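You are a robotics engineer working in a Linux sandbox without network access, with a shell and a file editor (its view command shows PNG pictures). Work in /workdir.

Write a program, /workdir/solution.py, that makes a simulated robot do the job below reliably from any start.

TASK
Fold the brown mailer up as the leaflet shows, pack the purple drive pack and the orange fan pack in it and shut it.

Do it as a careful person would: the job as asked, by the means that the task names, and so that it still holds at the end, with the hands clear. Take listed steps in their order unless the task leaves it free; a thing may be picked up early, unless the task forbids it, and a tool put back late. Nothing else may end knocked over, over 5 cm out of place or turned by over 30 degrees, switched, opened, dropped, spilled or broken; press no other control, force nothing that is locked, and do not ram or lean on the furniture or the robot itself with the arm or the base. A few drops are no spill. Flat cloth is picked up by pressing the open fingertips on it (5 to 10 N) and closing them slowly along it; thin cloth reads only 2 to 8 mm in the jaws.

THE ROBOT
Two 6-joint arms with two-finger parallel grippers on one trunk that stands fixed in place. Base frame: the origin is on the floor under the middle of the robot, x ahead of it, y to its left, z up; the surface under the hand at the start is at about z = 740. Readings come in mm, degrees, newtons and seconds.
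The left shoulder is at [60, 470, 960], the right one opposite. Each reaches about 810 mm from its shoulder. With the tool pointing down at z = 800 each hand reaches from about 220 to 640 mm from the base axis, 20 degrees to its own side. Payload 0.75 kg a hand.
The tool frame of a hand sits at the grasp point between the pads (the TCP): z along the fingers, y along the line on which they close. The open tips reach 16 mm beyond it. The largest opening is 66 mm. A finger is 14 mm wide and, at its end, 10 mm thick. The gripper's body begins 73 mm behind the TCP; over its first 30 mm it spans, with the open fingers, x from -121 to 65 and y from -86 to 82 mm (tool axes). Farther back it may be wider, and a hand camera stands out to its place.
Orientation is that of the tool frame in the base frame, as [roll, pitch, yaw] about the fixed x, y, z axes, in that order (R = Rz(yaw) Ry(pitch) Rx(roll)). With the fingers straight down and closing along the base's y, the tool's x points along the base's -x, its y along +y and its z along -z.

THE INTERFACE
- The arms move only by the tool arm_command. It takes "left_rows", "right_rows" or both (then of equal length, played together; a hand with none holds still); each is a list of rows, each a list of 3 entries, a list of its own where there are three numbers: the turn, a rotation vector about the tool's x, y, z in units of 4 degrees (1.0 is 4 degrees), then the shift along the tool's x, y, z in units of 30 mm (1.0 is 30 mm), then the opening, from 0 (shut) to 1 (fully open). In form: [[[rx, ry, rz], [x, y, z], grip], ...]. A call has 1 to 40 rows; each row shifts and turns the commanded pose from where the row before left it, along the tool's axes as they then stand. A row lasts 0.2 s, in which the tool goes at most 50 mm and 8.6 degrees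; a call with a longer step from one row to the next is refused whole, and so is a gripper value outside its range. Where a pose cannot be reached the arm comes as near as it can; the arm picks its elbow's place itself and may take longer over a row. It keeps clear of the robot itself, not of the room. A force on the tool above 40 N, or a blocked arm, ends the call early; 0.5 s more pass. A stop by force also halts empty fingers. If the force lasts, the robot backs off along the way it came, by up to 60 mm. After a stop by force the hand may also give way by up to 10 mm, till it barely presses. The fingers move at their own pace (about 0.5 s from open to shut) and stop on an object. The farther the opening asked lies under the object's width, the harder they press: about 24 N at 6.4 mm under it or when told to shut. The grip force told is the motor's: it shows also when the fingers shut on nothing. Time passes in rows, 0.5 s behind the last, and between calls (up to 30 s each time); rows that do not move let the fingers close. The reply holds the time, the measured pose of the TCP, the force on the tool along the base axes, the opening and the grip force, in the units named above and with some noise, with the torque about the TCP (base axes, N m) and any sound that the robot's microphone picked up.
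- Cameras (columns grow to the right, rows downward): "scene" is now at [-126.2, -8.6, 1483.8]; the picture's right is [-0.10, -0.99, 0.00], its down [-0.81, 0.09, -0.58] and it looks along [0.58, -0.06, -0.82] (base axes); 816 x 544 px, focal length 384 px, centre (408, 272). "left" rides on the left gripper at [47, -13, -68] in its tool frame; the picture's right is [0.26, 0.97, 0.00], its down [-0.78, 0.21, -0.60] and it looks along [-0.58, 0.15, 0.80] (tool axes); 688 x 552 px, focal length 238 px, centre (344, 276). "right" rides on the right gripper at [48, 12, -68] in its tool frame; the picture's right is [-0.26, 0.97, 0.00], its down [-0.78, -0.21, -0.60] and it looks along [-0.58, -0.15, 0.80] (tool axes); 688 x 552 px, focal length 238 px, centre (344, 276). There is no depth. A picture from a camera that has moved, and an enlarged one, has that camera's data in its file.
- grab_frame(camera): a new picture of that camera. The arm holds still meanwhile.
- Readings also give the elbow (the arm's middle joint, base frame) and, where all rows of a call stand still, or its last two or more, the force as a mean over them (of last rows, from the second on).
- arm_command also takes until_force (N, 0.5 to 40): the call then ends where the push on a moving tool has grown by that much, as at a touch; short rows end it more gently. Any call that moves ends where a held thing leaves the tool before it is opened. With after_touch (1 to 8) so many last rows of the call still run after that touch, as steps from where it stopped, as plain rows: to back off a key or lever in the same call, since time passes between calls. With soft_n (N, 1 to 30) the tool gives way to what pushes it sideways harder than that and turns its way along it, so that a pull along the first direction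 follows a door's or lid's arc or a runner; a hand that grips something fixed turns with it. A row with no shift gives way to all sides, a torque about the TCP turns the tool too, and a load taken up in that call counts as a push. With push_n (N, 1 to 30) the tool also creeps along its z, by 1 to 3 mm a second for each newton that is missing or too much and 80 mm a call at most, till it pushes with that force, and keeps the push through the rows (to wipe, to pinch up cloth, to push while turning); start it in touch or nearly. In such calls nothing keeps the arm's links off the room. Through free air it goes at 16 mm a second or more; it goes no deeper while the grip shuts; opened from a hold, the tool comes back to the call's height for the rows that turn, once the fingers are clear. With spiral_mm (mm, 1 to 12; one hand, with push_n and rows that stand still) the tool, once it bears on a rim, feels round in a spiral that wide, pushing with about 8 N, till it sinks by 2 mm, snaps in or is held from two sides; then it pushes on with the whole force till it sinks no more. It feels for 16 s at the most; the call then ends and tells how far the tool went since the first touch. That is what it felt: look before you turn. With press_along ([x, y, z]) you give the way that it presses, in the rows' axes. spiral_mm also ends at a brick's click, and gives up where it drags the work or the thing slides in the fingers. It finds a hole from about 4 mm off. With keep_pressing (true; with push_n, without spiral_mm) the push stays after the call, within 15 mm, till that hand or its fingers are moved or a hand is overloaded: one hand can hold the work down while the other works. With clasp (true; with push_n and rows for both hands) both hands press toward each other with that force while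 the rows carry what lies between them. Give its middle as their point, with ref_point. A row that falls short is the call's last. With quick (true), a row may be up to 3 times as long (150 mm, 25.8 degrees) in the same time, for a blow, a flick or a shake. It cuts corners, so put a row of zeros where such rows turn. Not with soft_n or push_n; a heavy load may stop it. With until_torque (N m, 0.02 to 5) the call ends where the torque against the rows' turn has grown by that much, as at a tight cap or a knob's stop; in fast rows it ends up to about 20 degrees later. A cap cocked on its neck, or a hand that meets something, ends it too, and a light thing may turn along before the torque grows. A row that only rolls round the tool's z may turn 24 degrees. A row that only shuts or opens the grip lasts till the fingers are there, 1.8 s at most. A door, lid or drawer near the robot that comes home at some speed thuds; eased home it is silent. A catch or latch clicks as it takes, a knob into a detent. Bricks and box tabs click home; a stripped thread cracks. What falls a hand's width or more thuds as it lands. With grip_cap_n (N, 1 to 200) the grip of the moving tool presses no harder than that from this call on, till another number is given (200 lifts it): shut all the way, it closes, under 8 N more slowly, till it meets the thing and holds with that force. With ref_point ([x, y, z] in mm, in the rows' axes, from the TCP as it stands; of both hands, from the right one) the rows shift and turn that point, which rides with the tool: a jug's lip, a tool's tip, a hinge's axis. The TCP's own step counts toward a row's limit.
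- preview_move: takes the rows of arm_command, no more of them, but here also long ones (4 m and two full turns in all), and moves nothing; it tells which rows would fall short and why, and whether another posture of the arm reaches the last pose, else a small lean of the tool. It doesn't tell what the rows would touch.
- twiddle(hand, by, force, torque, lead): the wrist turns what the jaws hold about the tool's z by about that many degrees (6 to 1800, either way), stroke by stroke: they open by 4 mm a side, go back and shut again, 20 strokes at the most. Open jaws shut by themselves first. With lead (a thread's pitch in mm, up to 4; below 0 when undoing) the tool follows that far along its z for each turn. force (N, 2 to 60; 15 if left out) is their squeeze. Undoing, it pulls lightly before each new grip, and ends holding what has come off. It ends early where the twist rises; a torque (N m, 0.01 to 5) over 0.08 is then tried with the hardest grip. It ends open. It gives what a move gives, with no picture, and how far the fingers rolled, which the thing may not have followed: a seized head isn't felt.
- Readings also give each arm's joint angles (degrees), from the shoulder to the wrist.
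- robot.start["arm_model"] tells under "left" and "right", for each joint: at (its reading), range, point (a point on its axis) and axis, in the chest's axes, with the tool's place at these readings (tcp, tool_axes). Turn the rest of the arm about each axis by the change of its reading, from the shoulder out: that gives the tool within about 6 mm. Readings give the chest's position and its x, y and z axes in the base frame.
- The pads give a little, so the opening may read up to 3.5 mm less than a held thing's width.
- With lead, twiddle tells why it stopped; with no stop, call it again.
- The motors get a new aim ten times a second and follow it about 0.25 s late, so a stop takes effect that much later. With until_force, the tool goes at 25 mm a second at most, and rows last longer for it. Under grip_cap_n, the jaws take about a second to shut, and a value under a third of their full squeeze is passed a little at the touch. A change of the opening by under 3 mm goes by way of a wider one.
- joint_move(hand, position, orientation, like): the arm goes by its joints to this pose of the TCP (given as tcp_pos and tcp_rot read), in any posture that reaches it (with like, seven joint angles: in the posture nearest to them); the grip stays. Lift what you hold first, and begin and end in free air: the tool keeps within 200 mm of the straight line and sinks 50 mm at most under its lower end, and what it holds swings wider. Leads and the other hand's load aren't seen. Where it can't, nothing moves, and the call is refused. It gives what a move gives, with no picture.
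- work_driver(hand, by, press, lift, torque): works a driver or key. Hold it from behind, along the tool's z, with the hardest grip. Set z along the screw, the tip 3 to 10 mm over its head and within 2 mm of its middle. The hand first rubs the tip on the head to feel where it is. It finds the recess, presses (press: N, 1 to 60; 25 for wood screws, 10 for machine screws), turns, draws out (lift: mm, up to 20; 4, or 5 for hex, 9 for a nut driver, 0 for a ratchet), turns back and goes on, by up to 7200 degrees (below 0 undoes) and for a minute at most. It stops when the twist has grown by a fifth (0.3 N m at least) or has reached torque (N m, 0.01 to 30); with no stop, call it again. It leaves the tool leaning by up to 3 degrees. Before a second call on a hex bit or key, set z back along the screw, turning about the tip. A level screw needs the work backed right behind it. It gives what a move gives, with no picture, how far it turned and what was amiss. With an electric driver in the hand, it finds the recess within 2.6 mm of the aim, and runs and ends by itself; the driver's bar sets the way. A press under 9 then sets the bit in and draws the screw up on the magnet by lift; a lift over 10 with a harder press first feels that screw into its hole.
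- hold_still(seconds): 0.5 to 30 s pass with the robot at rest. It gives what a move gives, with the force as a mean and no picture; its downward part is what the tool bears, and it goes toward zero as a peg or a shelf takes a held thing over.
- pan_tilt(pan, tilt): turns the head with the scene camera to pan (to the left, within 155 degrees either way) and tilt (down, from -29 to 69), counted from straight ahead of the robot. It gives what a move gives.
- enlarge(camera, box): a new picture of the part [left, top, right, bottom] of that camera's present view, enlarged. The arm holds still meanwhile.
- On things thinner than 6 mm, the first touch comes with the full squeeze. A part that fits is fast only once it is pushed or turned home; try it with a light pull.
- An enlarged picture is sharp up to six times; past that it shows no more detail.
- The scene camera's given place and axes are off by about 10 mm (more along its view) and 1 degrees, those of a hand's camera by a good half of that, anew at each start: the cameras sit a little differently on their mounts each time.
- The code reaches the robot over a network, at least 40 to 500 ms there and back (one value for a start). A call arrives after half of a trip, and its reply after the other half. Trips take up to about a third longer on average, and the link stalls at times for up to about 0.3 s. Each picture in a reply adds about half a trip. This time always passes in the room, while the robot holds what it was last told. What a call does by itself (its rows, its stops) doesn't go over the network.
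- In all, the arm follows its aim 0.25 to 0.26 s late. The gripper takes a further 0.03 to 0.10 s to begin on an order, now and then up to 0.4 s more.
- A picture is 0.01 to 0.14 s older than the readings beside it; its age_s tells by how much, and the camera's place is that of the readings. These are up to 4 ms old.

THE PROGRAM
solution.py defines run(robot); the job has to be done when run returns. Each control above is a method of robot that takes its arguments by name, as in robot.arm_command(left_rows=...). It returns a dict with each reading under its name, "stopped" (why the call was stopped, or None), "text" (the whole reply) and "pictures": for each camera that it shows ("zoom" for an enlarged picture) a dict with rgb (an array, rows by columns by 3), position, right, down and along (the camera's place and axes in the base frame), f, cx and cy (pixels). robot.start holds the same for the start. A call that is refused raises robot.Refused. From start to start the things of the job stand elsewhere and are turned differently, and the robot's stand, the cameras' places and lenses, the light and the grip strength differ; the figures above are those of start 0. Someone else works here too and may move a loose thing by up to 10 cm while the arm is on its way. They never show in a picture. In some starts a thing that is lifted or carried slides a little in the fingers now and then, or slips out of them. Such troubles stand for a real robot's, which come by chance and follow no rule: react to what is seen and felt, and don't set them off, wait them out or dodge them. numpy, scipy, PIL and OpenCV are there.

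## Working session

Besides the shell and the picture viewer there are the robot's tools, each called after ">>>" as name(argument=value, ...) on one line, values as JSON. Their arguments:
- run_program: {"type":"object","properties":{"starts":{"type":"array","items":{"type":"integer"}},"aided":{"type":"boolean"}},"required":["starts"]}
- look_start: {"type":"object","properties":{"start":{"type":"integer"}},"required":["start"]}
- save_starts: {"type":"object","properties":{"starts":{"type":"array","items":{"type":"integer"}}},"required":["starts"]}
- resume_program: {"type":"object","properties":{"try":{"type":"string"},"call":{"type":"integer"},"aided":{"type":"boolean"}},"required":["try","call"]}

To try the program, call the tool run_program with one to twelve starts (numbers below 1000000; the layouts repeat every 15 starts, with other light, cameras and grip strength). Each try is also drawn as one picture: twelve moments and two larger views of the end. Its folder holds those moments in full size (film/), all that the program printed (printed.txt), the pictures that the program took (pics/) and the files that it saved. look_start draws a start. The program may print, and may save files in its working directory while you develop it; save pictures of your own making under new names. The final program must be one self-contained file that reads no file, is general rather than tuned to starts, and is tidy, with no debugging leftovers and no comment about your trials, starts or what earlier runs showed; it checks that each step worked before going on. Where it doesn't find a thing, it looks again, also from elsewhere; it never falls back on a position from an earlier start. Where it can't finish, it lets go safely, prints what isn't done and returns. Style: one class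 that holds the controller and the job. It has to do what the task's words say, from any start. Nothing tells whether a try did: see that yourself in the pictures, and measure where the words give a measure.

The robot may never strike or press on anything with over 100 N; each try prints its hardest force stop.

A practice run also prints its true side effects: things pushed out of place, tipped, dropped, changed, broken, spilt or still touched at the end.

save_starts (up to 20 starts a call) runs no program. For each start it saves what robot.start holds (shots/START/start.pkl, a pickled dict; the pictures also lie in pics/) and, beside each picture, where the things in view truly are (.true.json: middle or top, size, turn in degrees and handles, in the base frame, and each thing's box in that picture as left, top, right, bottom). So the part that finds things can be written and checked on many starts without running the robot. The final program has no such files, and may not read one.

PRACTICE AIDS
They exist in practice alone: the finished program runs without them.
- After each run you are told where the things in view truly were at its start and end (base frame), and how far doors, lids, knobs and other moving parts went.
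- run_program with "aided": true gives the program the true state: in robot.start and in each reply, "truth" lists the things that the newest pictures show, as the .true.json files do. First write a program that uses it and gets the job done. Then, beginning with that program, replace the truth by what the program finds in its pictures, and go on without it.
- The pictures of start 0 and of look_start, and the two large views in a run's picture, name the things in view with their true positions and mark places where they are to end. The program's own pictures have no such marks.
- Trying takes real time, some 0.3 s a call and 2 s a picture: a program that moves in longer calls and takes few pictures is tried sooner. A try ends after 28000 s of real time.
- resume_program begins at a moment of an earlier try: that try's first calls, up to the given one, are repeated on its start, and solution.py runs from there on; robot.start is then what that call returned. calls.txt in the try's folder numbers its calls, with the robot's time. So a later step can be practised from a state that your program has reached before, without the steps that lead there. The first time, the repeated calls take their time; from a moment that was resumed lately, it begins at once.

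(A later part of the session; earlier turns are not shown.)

```bash
cd /workdir && ls -la . src dev && wc -l src/*.py
```

```text
.:
total 136
drwxr-xr-x   8 agent agent  4096 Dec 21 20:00 .
drwxr-xr-x  22 root  root   4096 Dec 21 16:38 ..
drwxr-xr-x   2 agent agent  4096 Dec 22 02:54 dev
drwxr-xr-x   2 agent agent  4096 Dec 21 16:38 pics
drwxr-xr-x 157 agent agent  4096 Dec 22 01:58 runs
drwxr-xr-x  20 agent agent  4096 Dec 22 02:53 shots
-rw-r--r--   1 agent agent 93640 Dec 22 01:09 solution.py
drwxr-xr-x   2 agent agent  4096 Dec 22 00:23 src
drwxr-xr-x   3 agent agent  4096 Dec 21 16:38 start0

dev:
total 344
drwxr-xr-x 2 agent agent  4096 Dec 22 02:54 .
drwxr-xr-x 8 agent agent  4096 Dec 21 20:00 ..
-rw-r--r-- 1 agent agent   962 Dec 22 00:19 backs.py
-rw-r--r-- 1 agent agent   350 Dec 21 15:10 brief.sh
-rw-r--r-- 1 agent agent 93640 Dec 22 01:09 clean060.py
-rw-r--r-- 1 agent agent  2103 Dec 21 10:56 collect.py
-rw-r--r-- 1 agent agent  4436 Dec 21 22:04 dry.py
-rw-r--r-- 1 agent agent   273 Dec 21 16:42 ed.py
-rw-r--r-- 1 agent agent   516 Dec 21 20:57 ends.py
-rw-r--r-- 1 agent agent  2016 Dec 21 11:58 geo.py
-rw-r--r-- 1 agent agent 88845 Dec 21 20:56 good055.py
-rw-r--r-- 1 agent agent  8735 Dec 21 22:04 harness.py
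-rw-r--r-- 1 agent agent  1071 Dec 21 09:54 id.py
-rw-r--r-- 1 agent agent  1049 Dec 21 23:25 job_sab.py
-rw-r--r-- 1 agent agent  1569 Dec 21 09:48 kin.py
-rw-r--r-- 1 agent agent   268 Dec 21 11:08 last.sh
-rw-r--r-- 1 agent agent  1523 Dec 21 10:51 lay.py
-rw-r--r-- 1 agent agent   252 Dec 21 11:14 layouts.txt
-rw-r--r-- 1 agent agent  4902 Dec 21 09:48 lib0.py
-rw-r--r-- 1 agent agent 10384 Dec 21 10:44 lib1.py
-rw-r--r-- 1 agent agent   258 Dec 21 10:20 mk.sh
-rw-r--r-- 1 agent agent   490 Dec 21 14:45 mk2.sh
-rw-r--r-- 1 agent agent   552 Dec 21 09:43 mont.py
-rw-r--r-- 1 agent agent  1333 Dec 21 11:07 off.py
-rw-r--r-- 1 agent agent  1990 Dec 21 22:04 reach.py
-rw-r--r-- 1 agent agent   210 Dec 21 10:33 rect.py
-rw-r--r-- 1 agent agent   407 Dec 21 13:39 refit.py
-rw-r--r-- 1 agent agent   513 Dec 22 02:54 rp.py
-rw-r--r-- 1 agent agent  1372 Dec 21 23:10 sides.py
-rw-r--r-- 1 agent agent   994 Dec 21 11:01 t1.py
-rw-r--r-- 1 agent agent  1076 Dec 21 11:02 t2.py
-rw-r--r-- 1 agent agent  1383 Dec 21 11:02 t3.py
-rw-r--r-- 1 agent agent  1202 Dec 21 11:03 t4.py
-rw-r--r-- 1 agent agent   587 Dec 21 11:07 t5.py
-rw-r--r-- 1 agent agent   706 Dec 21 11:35 t6.py
-rw-r--r-- 1 agent agent  1125 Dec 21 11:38 t7.py
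-rw-r--r-- 1 agent agent  1320 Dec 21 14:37 t8.py

src:
total 124
drwxr-xr-x 2 agent agent  4096 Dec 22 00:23 .
drwxr-xr-x 8 agent agent  4096 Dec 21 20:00 ..
-rw-r--r-- 1 agent agent  5102 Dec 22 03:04 a_head.py
-rw-r--r-- 1 agent agent  1959 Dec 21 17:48 b_kin.py
-rw-r--r-- 1 agent agent  3792 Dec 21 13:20 c_model.py
-rw-r--r-- 1 agent agent 12025 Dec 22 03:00 d_vision.py
-rw-r--r-- 1 agent agent 12076 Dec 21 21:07 e_find.py
-rw-r--r-- 1 agent agent 15710 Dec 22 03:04 f_move.py
-rw-r--r-- 1 agent agent  1884 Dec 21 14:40 g_job.py
-rw-r--r-- 1 agent agent 10400 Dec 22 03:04 g_plan.py
-rw-r--r-- 1 agent agent 14566 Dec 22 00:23 h_fold.py
-rw-r--r-- 1 agent agent 11872 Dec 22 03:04 h_pack.py
-rw-r--r-- 1 agent agent  5144 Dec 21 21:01 i_shut.py
-rw-r--r-- 1 agent agent  3555 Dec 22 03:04 j_work.py
-rw-r--r-- 1 agent agent    46 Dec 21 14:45 z_run.py
  122 src/a_head.py
   37 src/b_kin.py
   74 src/c_model.py
  207 src/d_vision.py
  216 src/e_find.py
  299 src/f_move.py
   41 src/g_job.py
  175 src/g_plan.py
  267 src/h_fold.py
  214 src/h_pack.py
   98 src/i_shut.py
   86 src/j_work.py
    4 src/z_run.py
 1840 total
```

```bash
cd /workdir && cat src/a_head.py src/b_kin.py src/c_model.py src/d_vision.py
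```

```text
"""Fold a roll-end mailer from its flat blank, pack two packs in it and shut it.

Places are in the mailer's frame unless said otherwise: the origin lies on the table under the middle of its
floor, u points to the lid, v to the left and z up. A hand's place is that of its fingertips. Units: mm, degrees, N.
"""
import re
from contextlib import suppress

import cv2
import numpy as np
from scipy.optimize import least_squares
from scipy.spatial.transform import Rotation

HANDS = ('left', 'right')
SIDE = {'left': 1, 'right': -1}
OTHER = {'left': 'right', 'right': 'left'}
TABLE = 740.0
TIP = 16.0
WRIST = 199.8
JAWS = 66.0
U, V, Z = np.eye(3)
CELL = 3.0
BENCH_X, BENCH_Y = np.arange(150, 780, CELL), np.arange(-540, 540, CELL)
PACKS = {'orange': (50.0, 50.0, 17.0), 'purple': (105.0, 38.0, 16.0)}
STOWED = {'orange': -52.5, 'purple': 25.0}
TRUNK_X, TRUNK_Z, TRUNK_TOP = 183.0, 850.0, 835.0

# Places by which the left hand may go round the mailer; the right hand's are their mirror images.
DETOURS = ((), [(-20, 230, 130)], [(-20, 150, 200)], [(-50, 100, 130), (0, 280, 130)], [(-20, 60, 240)], [(140, 260, 150)],
           [(150, 290, 130), (-30, 250, 130)])

# Joints from the shoulder out: limits, and how far the motors' aim must lead for weight, friction and each N m.
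# The second rows count for each metre that the wrist stands out from the shoulder.
LOW = np.array([-174, -103, 3, -174, -104, -174.0])
HIGH = np.array([174, 69, 177, 174, 125, 174.0])
SAG = np.array([[0, 0, -0.38, 0, 0, 0], [0, -2.9, 0, 0, 0, 0]])
FRICTION = np.array([[0.18, 0.47, 0.45, 0.2, 0.28, 0.22], [0, 1.3, 0, 0, 0, 0]])
GIVE = np.array([0.2, 0.28, 0.23, 1.1, 0.5, 1.1])

# Where each unknown lies in the estimator's state.
POSE, FOLDS, HEAD = slice(0, 3), slice(3, 19), slice(19, 25)
OFFSET = {'left': slice(25, 31), 'right': slice(31, 37)}
PLAY = {'left': slice(37, 43), 'right': slice(43, 49)}
MOUNT = {'left': slice(49, 55), 'right': slice(55, 61)}


def vec(*values):
    return np.array(values, float)


def sin(a):
    return np.sin(np.radians(a))


def cos(a):
    return np.cos(np.radians(a))


def turn(axis, angle=None):
    """Rotation about an axis, or by a rotation vector."""
    return Rotation.from_rotvec(np.multiply(axis, 1.0 if angle is None else angle), degrees=True).as_matrix()


def rotvec(rotation):
    return Rotation.from_matrix(rotation).as_rotvec(degrees=True)


def down(azimuth, tilt, roll=0):
    """Fingers down, their tips swung toward the azimuth; at roll 0 they close level, with the camera below."""
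    return turn(Z, azimuth) @ turn(V, 180 - tilt) @ turn(Z, roll)


def across(hand, lean, tilt):
    """Fingers down and closing along v, with the hand leaning out to its side and tilted toward the robot."""
    return turn(U, -SIDE[hand] * lean) @ down(0, tilt, 180)


def blank():
    """The panels as they lie flat: parent, the way that each points, and its outline from hinge end to hinge end."""
    def both(half):
        return half + [(u, -v) for u, v in half[::-1]]

    panels = {
        'floor': (None, U, both([(-48.5, 95.7), (48.5, 95.7)])),
        'front': ('floor', -U, both([(-48.5, 93.5), (-104.3, 93.5), (-104.3, 11), (-96.5, 7.8), (-93.3, 0.1)])),
        'back': ('floor', U, both([(48.5, 93.5), (104.4, 93.5)])),
        'lid': ('back', U, both([(104.4, 87.5), (199.1, 87.5)])),
        'tuck': ('lid', U, both([(199.1, 83), (229, 83), (237.3, 81.4), (244.2, 76.8), (248.7, 69.8), (250.3, 61.5)]))}
    ear = [(50.3, 93.5), (50.3, 133.8), (54, 137.3), (86, 137.3), (101, 112.2), (102.8, 93.5)]
    for hand, s in SIDE.items():
        for name, parent, outline in (
                ('front ear', 'front', [(-u, v) for u, v in ear]),
                ('back ear', 'back', ear),
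                ('outer', 'floor', [(-49.1, 95.7), (-49.1, 151.7), (49.1, 151.7), (49.1, 95.7)]),
                ('top', hand + ' outer', [(-46.2, 151.7), (-46, 156.4), (46, 156.4), (46.2, 151.7)]),
                ('inner', hand + ' top', [(-46, 156.4), (-43.1, 210.4), (-10, 210.4), (-8.5, 212.3), (8.5, 212.3),
                                          (10, 210.4), (43.1, 210.4), (46, 156.4)]),
                ('wing', 'lid', [(106, 87.5), (109, 98.5), (116, 110), (127, 121.3), (146, 134.4), (177.5, 134.4),
                                 (194, 87.5)])):
            panels[f'{hand} {name}'] = (parent, s * V, [(u, s * v) for u, v in outline])
    return panels


class Failed(Exception):
    """A step that did not work."""


class MailerJob:
    """Sees, moves and does the job."""

    def __init__(self, robot):
        self.robot = robot
        self.reading = dict(robot.start)
        self.random = np.random.default_rng(0)
        self.sent, self.aim, self.load, self.grip, self.packs = {}, {}, {}, {}, {}
        self.held, self.trim = dict.fromkeys(HANDS), dict.fromkeys(HANDS, 0.0)
        self.loose, self.holder, self.clicks, self.effort = list(PACKS), None, 0, 0
        self.build_model()
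        self.start_estimate()
        self.take_readings()
        for hand in HANDS:
            self.grip[hand] = min(self.reading[hand + '_gripper_width'], JAWS)

    # ---------------------------------------------------------------- arm geometry

    @staticmethod
    def forward(hand, q):
        """TCP, tool axes, and a point and an axis of each joint, in the base frame."""
        s = SIDE[hand]
        p, R, points, axes = vec(60, 470 * s, 960), np.eye(3), [], []
        for axis, angle, link in ((-s * Z, q[0], (0, 0, 0)), (V, q[1], (59.55, 0, 300)), (V, q[2] - 90, (300, 0, 0)),
                                  (-s * U, q[3], (0, 0, 0)), (V, q[4], (0, 0, 0)), (-s * U, q[5], (WRIST, 0, 0))):
            points.append(p)
            axes.append(R @ axis)
            R = R @ turn(axis, angle)
            p = p + R @ link
        return p, np.c_[-R[:, 2], R[:, 1], R[:, 0]], np.array(points), np.array(axes)

    @staticmethod
    def inverse(hand, p, R):
        """Joint angles for a pose of the TCP, or None beyond the reach."""
        s = SIDE[hand]
        w = p - WRIST * R[:, 2] - (60, 470 * s, 960)
        d, upper, fore = np.linalg.norm(w), np.hypot(59.55, 300), 300
        if d >= upper + fore:
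            return None
        waist, rise, a, b = np.degrees([np.arctan2(w[1], w[0]), np.arcsin(w[2] / d),
                                        np.arccos((upper ** 2 + d * d - fore ** 2) / (2 * upper * d)),
                                        np.arccos((fore ** 2 + d * d - upper ** 2) / (2 * fore * d))])
        shoulder = 90 - rise - a - np.degrees(np.arctan2(59.55, 300))
        wrist = (turn(Z, waist) @ turn(V, b - rise)).T @ np.c_[R[:, 2], R[:, 1], -R[:, 0]]
        e = Rotation.from_matrix(wrist).as_euler('XYX', degrees=True)
        return vec(-s * waist, shoulder, b - rise + 90 - shoulder, -s * e[0], e[1], -s * e[2])

    def read_pose(self, hand):
        return vec(*self.reading[hand + '_tcp_pos']), Rotation.from_euler('xyz', self.reading[hand + '_tcp_rot'], degrees=True).as_matrix()

    def joints(self, hand):
        return self.inverse(hand, *self.read_pose(hand))

    # ---------------------------------------------------------------- the mailer's model

    def build_model(self):
        """Hinges, convex outlines, and points along all edges and creases."""
        self.panels = blank()
        self.names = list(self.panels)
        self.hinges, self.hulls, rows = [], [], []
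        self.carries = np.eye(len(self.names), dtype=bool)
        outlines = [np.float32(panel[2]) for panel in self.panels.values()]
        for k, (parent, way, _) in enumerate(self.panels.values()):
            line = outlines[k]
            self.hinges.append((vec(*line[0], 1), np.cross(way, Z)))
            if parent:
                self.carries[:, k] |= self.carries[:, self.names.index(parent)]
            hull = cv2.convexHull(line)[:, 0].astype(float)
            along = np.roll(hull, -1, 0) - hull
            normals = np.c_[along[:, 1], -along[:, 0]] / np.linalg.norm(along, axis=1)[:, None]
            self.hulls.append((normals, (normals * hull).sum(1)))
            sense = np.sign(cv2.contourArea(line, oriented=True))
            for i, (a, b) in enumerate(zip(line, np.roll(line, -1, 0))):
                length = np.linalg.norm(b - a)
                tangent = sense * (b - a) / length
                n = int(length / 4)
                for point in a + np.outer((np.arange(n) + 0.5) / max(n, 1), b - a):
                    crease = i == len(line) - 1
                    shared = any(cv2.pointPolygonTest(o, point.tolist(), True) > -0.3
                                 for j, o in enumerate(outlines) if j != k)
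                    if parent and (crease or not shared):
                        rows.append((k, crease, *point, 1, *tangent, 0))
        rows = np.array(rows, float)
        self.owner, self.crease = rows[:, 0].astype(int), rows[:, 1] > 0
        self.flat, self.tangents = rows[:, 2:5], rows[:, 5:8]
        grid = np.mgrid[-105:255:10, -215:216:10, 1:2].reshape(3, -1).T
        owner, index = np.nonzero([(grid[:, :2] @ normals.T <= limits).all(1) for normals, limits in self.hulls])
        self.skin = np.r_[self.owner[::2], owner], np.r_[self.flat[::2], grid[index]]

    def index(self, name):
        return 2 + self.names.index(name)

    def angle(self, name):
        return self.x[self.index(name)]

    def placed(self, x):
        """Rotation and shift that take each panel from the flat blank to the base frame."""
        Rs, ts = [turn(Z, x[2])], [vec(x[0], x[1], TABLE)]
        for k in range(1, len(self.names)):
            j = self.names.index(self.panels[self.names[k]][0])
            point, axis = self.hinges[k]
            R = turn(axis, x[2 + k])
            Rs.append(Rs[j] @ R)
            ts.append(ts[j] + Rs[j] @ (point - R @ point))
        return np.array(Rs), np.array(ts)

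    def hits(self, Rs, ts, eye, points):
        """For each ray from the eye and each panel: how far beyond the ray's point it is met, or inf."""
        result = np.full((len(points), len(Rs)), np.inf)
        reach = np.linalg.norm(points - eye, axis=1)
        for k, (normals, limits) in enumerate(self.hulls):
            origin, rays = Rs[k].T @ (eye - ts[k]), (points - eye) @ Rs[k]
            share = (1 - origin[2]) / (rays[:, 2] + 1e-12)
            inside = ((origin[:2] + share[:, None] * rays[:, :2]) @ normals.T <= limits + 0.7).all(1) & (share > 0)
            result[inside, k] = ((share - 1) * reach)[inside]
        return result

    def panel(self, name, folds):
        """A panel's rotation and shift in the mailer's frame, with some folds at given angles."""
        x = self.x.copy()
        x[POSE] = 0
        for fold, angle in folds.items():
            x[self.index(fold)] = angle
        Rs, ts = self.placed(x)
        k = self.names.index(name)
        return Rs[k], ts[k] - TABLE * Z

    # ---------------------------------------------------------------- seeing

    def start_estimate(self):
        """The mailer's pose and folds, and the errors of cameras and joints, are estimated together."""
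        self.x, self.slack, spread = np.zeros((3, 61))
        spread[HEAD] = 8, 8, 14, 1, 1, 1
        self.mounts, self.white = {}, {}
        for hand in HANDS:
            spread[OFFSET[hand]] = 1, 1, 1, 2, 2, 2
            spread[MOUNT[hand]] = 4, 4, 7, 0.6, 0.6, 0.6
            p, R = self.read_pose(hand)
            eye, axes = self.given_camera(self.reading['pictures'][hand])
            self.mounts[hand] = R.T @ (eye - p), R.T @ axes
        self.P = np.diag(spread ** 2)

    def doubt(self, where, spread, value=None):
        """Widen the estimate of some unknowns; with a value, start them afresh."""
        i = np.arange(len(self.x))[where]
        if value is not None:
            self.x[i] = value
            self.P[i, :] = self.P[:, i] = 0
        self.P[i, i] += np.square(spread)

    @staticmethod
    def given_camera(picture):
        axes = np.c_[picture['right'], picture['down'], picture['along']]
        return vec(*picture['position']), Rotation.from_matrix(axes).as_matrix()

    def camera(self, view, x):
        """The camera's true place and axes, and the twist by which each unknown moves it."""
        spin, shift = np.zeros((len(x), 3)), np.zeros((len(x), 3))
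        name = view['camera']
        if name == 'scene':
            own, (eye, axes) = HEAD, self.given_camera(view)
        else:
            own = MOUNT[name]
            p, R, points, joints = self.forward(name, view['joints'] + x[OFFSET[name]] + x[PLAY[name]])
            eye, axes = p + R @ self.mounts[name][0], R @ self.mounts[name][1]
            spin[OFFSET[name]] = spin[PLAY[name]] = np.radians(joints)
            shift[OFFSET[name]] = shift[PLAY[name]] = np.cross(points, np.radians(joints))
        eye = eye + axes @ x[own][:3]
        spin[own][3:] = np.radians(axes.T)
        shift[own] = np.r_[axes.T, np.cross(eye, np.radians(axes.T))]
        return eye, axes @ turn(x[own][3:]), spin, shift

    @staticmethod
    def project(view, eye, axes, points):
        local = (points - eye) @ axes
        depth = np.maximum(local[..., 2], 1)
        return view['f'] * local[..., :2] / depth[..., None] + (view['cx'] - 0.5, view['cy'] - 0.5), depth

    @staticmethod
    def sample(image, pixels):
        return cv2.remap(image, np.float32(pixels), None, cv2.INTER_LINEAR, borderMode=cv2.BORDER_CONSTANT)

    def prepare(self, picture, camera):
        """Adds the packs' outlines, and layers of brownness, log brightness and freedom from the robot and the packs."""
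        view = dict(picture, camera=camera, joints=self.joints(camera) if camera in HANDS else None, blobs={})
        rgb = cv2.GaussianBlur(np.float32(picture['rgb']), (0, 0), 0.8) + 8
        light, hues = np.log(rgb.mean(2)), -np.diff(np.log(rgb), axis=2)
        hues -= self.white.setdefault(camera, np.median(hues[light > np.percentile(light, 80)], 0))
        red, yellow = hues[..., 0], hues[..., 1]
        brown = red + yellow
        shade = np.percentile(light, 95) - light
        hidden = np.uint8((shade > 1.15) & (cv2.blur(brown, (5, 5)) < 0.25))
        hidden = cv2.morphologyEx(hidden, cv2.MORPH_OPEN, np.ones((7, 7)))
        if camera not in HANDS:
            eye, axes = self.camera(view, self.x)[:2]
            behind_trunk = np.cross(V, vec(TRUNK_X, 0, TRUNK_TOP) - eye) @ axes
            rows, columns = np.indices(light.shape)
            hidden[np.dstack([columns - view['cx'], rows - view['cy'], np.full(light.shape, view['f'])]) @ behind_trunk > 0] = 1
        for name, mask in (('purple', (yellow < -0.17) & (red > 0.04) & (shade < 1.9)), ('orange', (red > 0.32) & (yellow > 0.22))):
            mask = cv2.morphologyEx(np.uint8(mask), cv2.MORPH_OPEN, np.ones((2, 2)), anchor=(0, 0))
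            mask = np.roll(mask, (1, 1), (0, 1))
            count, parts = cv2.connectedComponents(cv2.dilate(mask, np.ones((7, 7))))
            sizes = np.bincount((parts * mask).ravel(), minlength=count)[1:]
            view['blobs'][name] = [cv2.convexHull(cv2.findNonZero(np.uint8(parts == k + 1) * mask))[:, 0]
                                   for k in np.argsort(-sizes)[:4] if sizes[k] > 40]
            for hull in view['blobs'][name][:1]:
                cv2.fillConvexPoly(hidden, hull, 1)
        view['layers'] = np.dstack([brown, light, 1 - np.float32(cv2.dilate(hidden, np.ones((5, 5))))])
        return view

    def edges(self, view, x):
        """The model's edge points that the camera should see, and how they move in the picture with the unknowns."""
        Rs, ts = self.placed(x)
        eye, axes, spin, shift = self.camera(view, x)
        R = Rs[self.owner]
        points = np.einsum('nij,nj->ni', R, self.flat) + ts[self.owner]
        rays = (points - eye) / np.linalg.norm(points - eye, axis=1)[:, None]
        facing = (R[:, :, 2] * rays).sum(1)
        points = points - R[:, :, 2] * np.clip(facing / 0.15, -1, 1)[:, None]
        tangents = np.einsum('nij,nj->ni', R, self.tangents)
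        across = np.cross(tangents, rays)
        slant = np.linalg.norm(across, axis=1)
        across *= (np.sign((across * np.cross(tangents, R[:, :, 2])).sum(1)) / (slant + 1e-9))[:, None]
        pixels, depth = self.project(view, eye, axes, points)
        height, width = view['rgb'].shape[:2]
        keep = (depth > 25) & (slant > 0.3) & (np.abs(pixels - (width / 2, height / 2)) < (width / 2 - 4, height / 2 - 4)).all(1)
        keep &= ~self.crease | (np.abs(x[2 + self.owner]) > 30)
        keep = np.flatnonzero(keep)
        keep = keep[self.hits(Rs, ts, eye, points[keep]).min(1) > -4]
        points, pixels, depth, across, owner = points[keep], pixels[keep], depth[keep], across[keep], self.owner[keep]
        behind = self.hits(Rs, ts, eye, points + 3 * across).min(1)
        along = self.project(view, eye, axes, points + tangents[keep])[0] - pixels
        along /= np.linalg.norm(along, axis=1)[:, None]
        normals = along[:, ::-1] * (1, -1)
        normals *= np.sign((normals * (self.project(view, eye, axes, points + across)[0] - pixels)).sum(1))[:, None]
        centred = (pixels - (view['cx'] - 0.5, view['cy'] - 0.5)) / view['f']
        slope = np.c_[normals, -(normals * centred).sum(1)] @ axes.T * (view['f'] / depth)[:, None]
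        spin, shift = -spin, -shift
        shift[:2] = U, V
        pivots = np.array([ts[0]] + [Rs[k] @ self.hinges[k][0] + ts[k] for k in range(1, len(Rs))])
        spin[2:19] = np.radians([Z] + [Rs[k] @ self.hinges[k][1] for k in range(1, len(Rs))])
        shift[2:19] = np.cross(pivots, spin[2:19])
        jacobian = slope @ shift.T + np.cross(points, slope) @ spin.T
        jacobian[:, 2:19] *= self.carries[:, owner].T
        slit = (np.abs(behind) < 5) & (np.abs(x[2 + owner]) < 10) & ~self.crease[keep]
        return dict(pixels=pixels, normals=normals, along=along, jacobian=jacobian, owner=owner, keep=keep,
                    outline=np.isinf(behind), scale=view['f'] / depth, weight=slant[keep] * ~slit)

    def strengths(self, view, edges, reach):
        """How much the picture looks like each edge, pixel by pixel across it, and where it can be seen."""
        steps = np.arange(-reach - 4, reach + 5)
        lines = edges['pixels'][:, None] + steps[:, None] * edges['normals'][:, None]
        profile = np.mean([self.sample(view['layers'], lines + k * edges['along'][:, None]) for k in (-2, 0, 2)], 0)

        def at(*offsets):
            return np.mean([profile[:, 4 + k:4 + k + 2 * reach + 1] for k in offsets], 0)

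        inner, outer = at(-3, -2, -1), at(1, 2, 3)
        step = inner - outer
        free = at(-4, -2, 0, 2, 4)[..., 2] > 0.98
        outline = np.clip(step[..., 0] / 0.26, 0, 1.3) * (step[..., 0] < 0.65)
        line = np.minimum(at(-4, -3)[..., 1], at(3, 4)[..., 1]) - at(-1, 0, 1)[..., 1]
        inside = np.tanh(np.maximum(np.abs(step[..., 1]), 1.5 * line) / 0.2) * 0.9
        return np.where(edges['outline'][:, None], outline, inside) * free, free

    def support(self, view, x, slack=1.5):
        """For each panel, how much of its edge the picture bears out, and how much of it is in view."""
        edges = self.edges(view, x)
        if len(edges['owner']) < 2:
            return np.zeros((2, len(self.names)))
        strength, free = self.strengths(view, edges, 8)
        near = np.exp(-0.5 * (np.arange(-8, 9) / (1 + slack * edges['scale'][:, None])) ** 2)
        seen = edges['weight'] * free[:, 8] * np.where(edges['outline'], 1, 0.6)
        found = np.minimum(strength * near, 1).max(1)
        return np.array([np.bincount(edges['owner'], w, len(self.names)) for w in (found * seen, seen)])

    def fit(self, view, least=0.5):
        """Updates the estimate from one picture if at least this share of the edges in view is found in it."""
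        x, P = self.x.copy(), self.P
        edges = self.edges(view, x)
        if len(edges['owner']) < 15:
            return False
        x += self.search(view, edges)
        for slack in (3.0, 2.0, 1.4, 1.0, 1.0):
            edges = self.edges(view, x)
            if len(edges['owner']) < 15:
                return False
            strength, free = self.strengths(view, edges, 12)
            width = 0.8 + slack * edges['scale']
            steps = np.arange(-12, 13)
            vote = strength ** 4 * np.exp(-0.5 * (steps / width[:, None]) ** 2)
            vote *= np.abs(steps - steps[vote.argmax(1)][:, None]) <= 2
            sure = vote.max(1) / (vote.max(1) + 0.08) * edges['weight']
            peak = strength ** 4 * (vote > 0)
            miss = (peak * steps).sum(1) / (peak.sum(1) + 1e-9)
            weight = sure / (1 + np.where(edges['outline'], 1.0, 2.5) * edges['scale']) ** 2
            H = edges['jacobian']
            gain = np.linalg.solve(np.eye(len(x)) + P @ (H.T * weight) @ H, P)
            x = self.x + gain @ (H.T * weight) @ (miss + H @ (x - self.x))
        found, seen = self.support(view, x).sum(1)
        if found < least * (seen + 4):
            return False
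        self.x, self.P = x, (gain + gain.T) / 2
        return True

    def search(self, view, edges):
        """A coarse step of the unknowns that lays the edges on the picture's, by sampling the likely ones."""
        values, vectors = np.linalg.eigh(self.P)
        root = vectors * np.sqrt(np.maximum(values, 0))
        modes, sizes, back = np.linalg.svd(edges['jacobian'] @ root, full_matrices=False)
        n = max(1, min(10, int((sizes > 0.7 * np.sqrt(len(modes))).sum())))
        moves = modes[:, :n] * sizes[:n]
        reach = int(np.clip(3 * np.linalg.norm(moves, axis=1).max(), 8, 90))
        strength, free = self.strengths(view, edges, reach)
        strength = np.float32(np.where(free, np.minimum(strength, 1), 0.25))
        weight = edges['weight'] * np.where(edges['outline'], 1, 0.5)
        mean, spread, rows = np.zeros(n), 1.3 * np.eye(n), np.arange(len(moves))
        for blur in np.geomspace(max(reach / 10, 2), 1.5, 7):
            size = 2 * int(blur) + 1
            soft = cv2.GaussianBlur(cv2.dilate(strength, np.ones((1, size))), (2 * size + 1, 1), blur / 2)
            tries = np.vstack([mean, mean + self.random.standard_normal((700, n)) @ spread])
            cells = np.clip(np.rint(tries @ moves.T).astype(int) + reach, 0, 2 * reach)
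            order = np.argsort(1.5 * (tries ** 2).sum(1) - soft[rows, cells] @ weight)
            best = tries[order[:30]]
            mean = best[:10].mean(0)
            spread = 1.2 * np.linalg.cholesky(np.cov(best.T).reshape(n, n) + 1e-4 * np.eye(n)).T
        return root @ back[:n].T @ mean

    def expect(self, folds, spread=8.0, slack=3.0):
        """Starts the estimate of some folds afresh; slack is how much they may change between two looks."""
        where = [self.index(name) for name in folds]
        self.doubt(where, spread, list(folds.values()))
        self.slack[where] = slack
```

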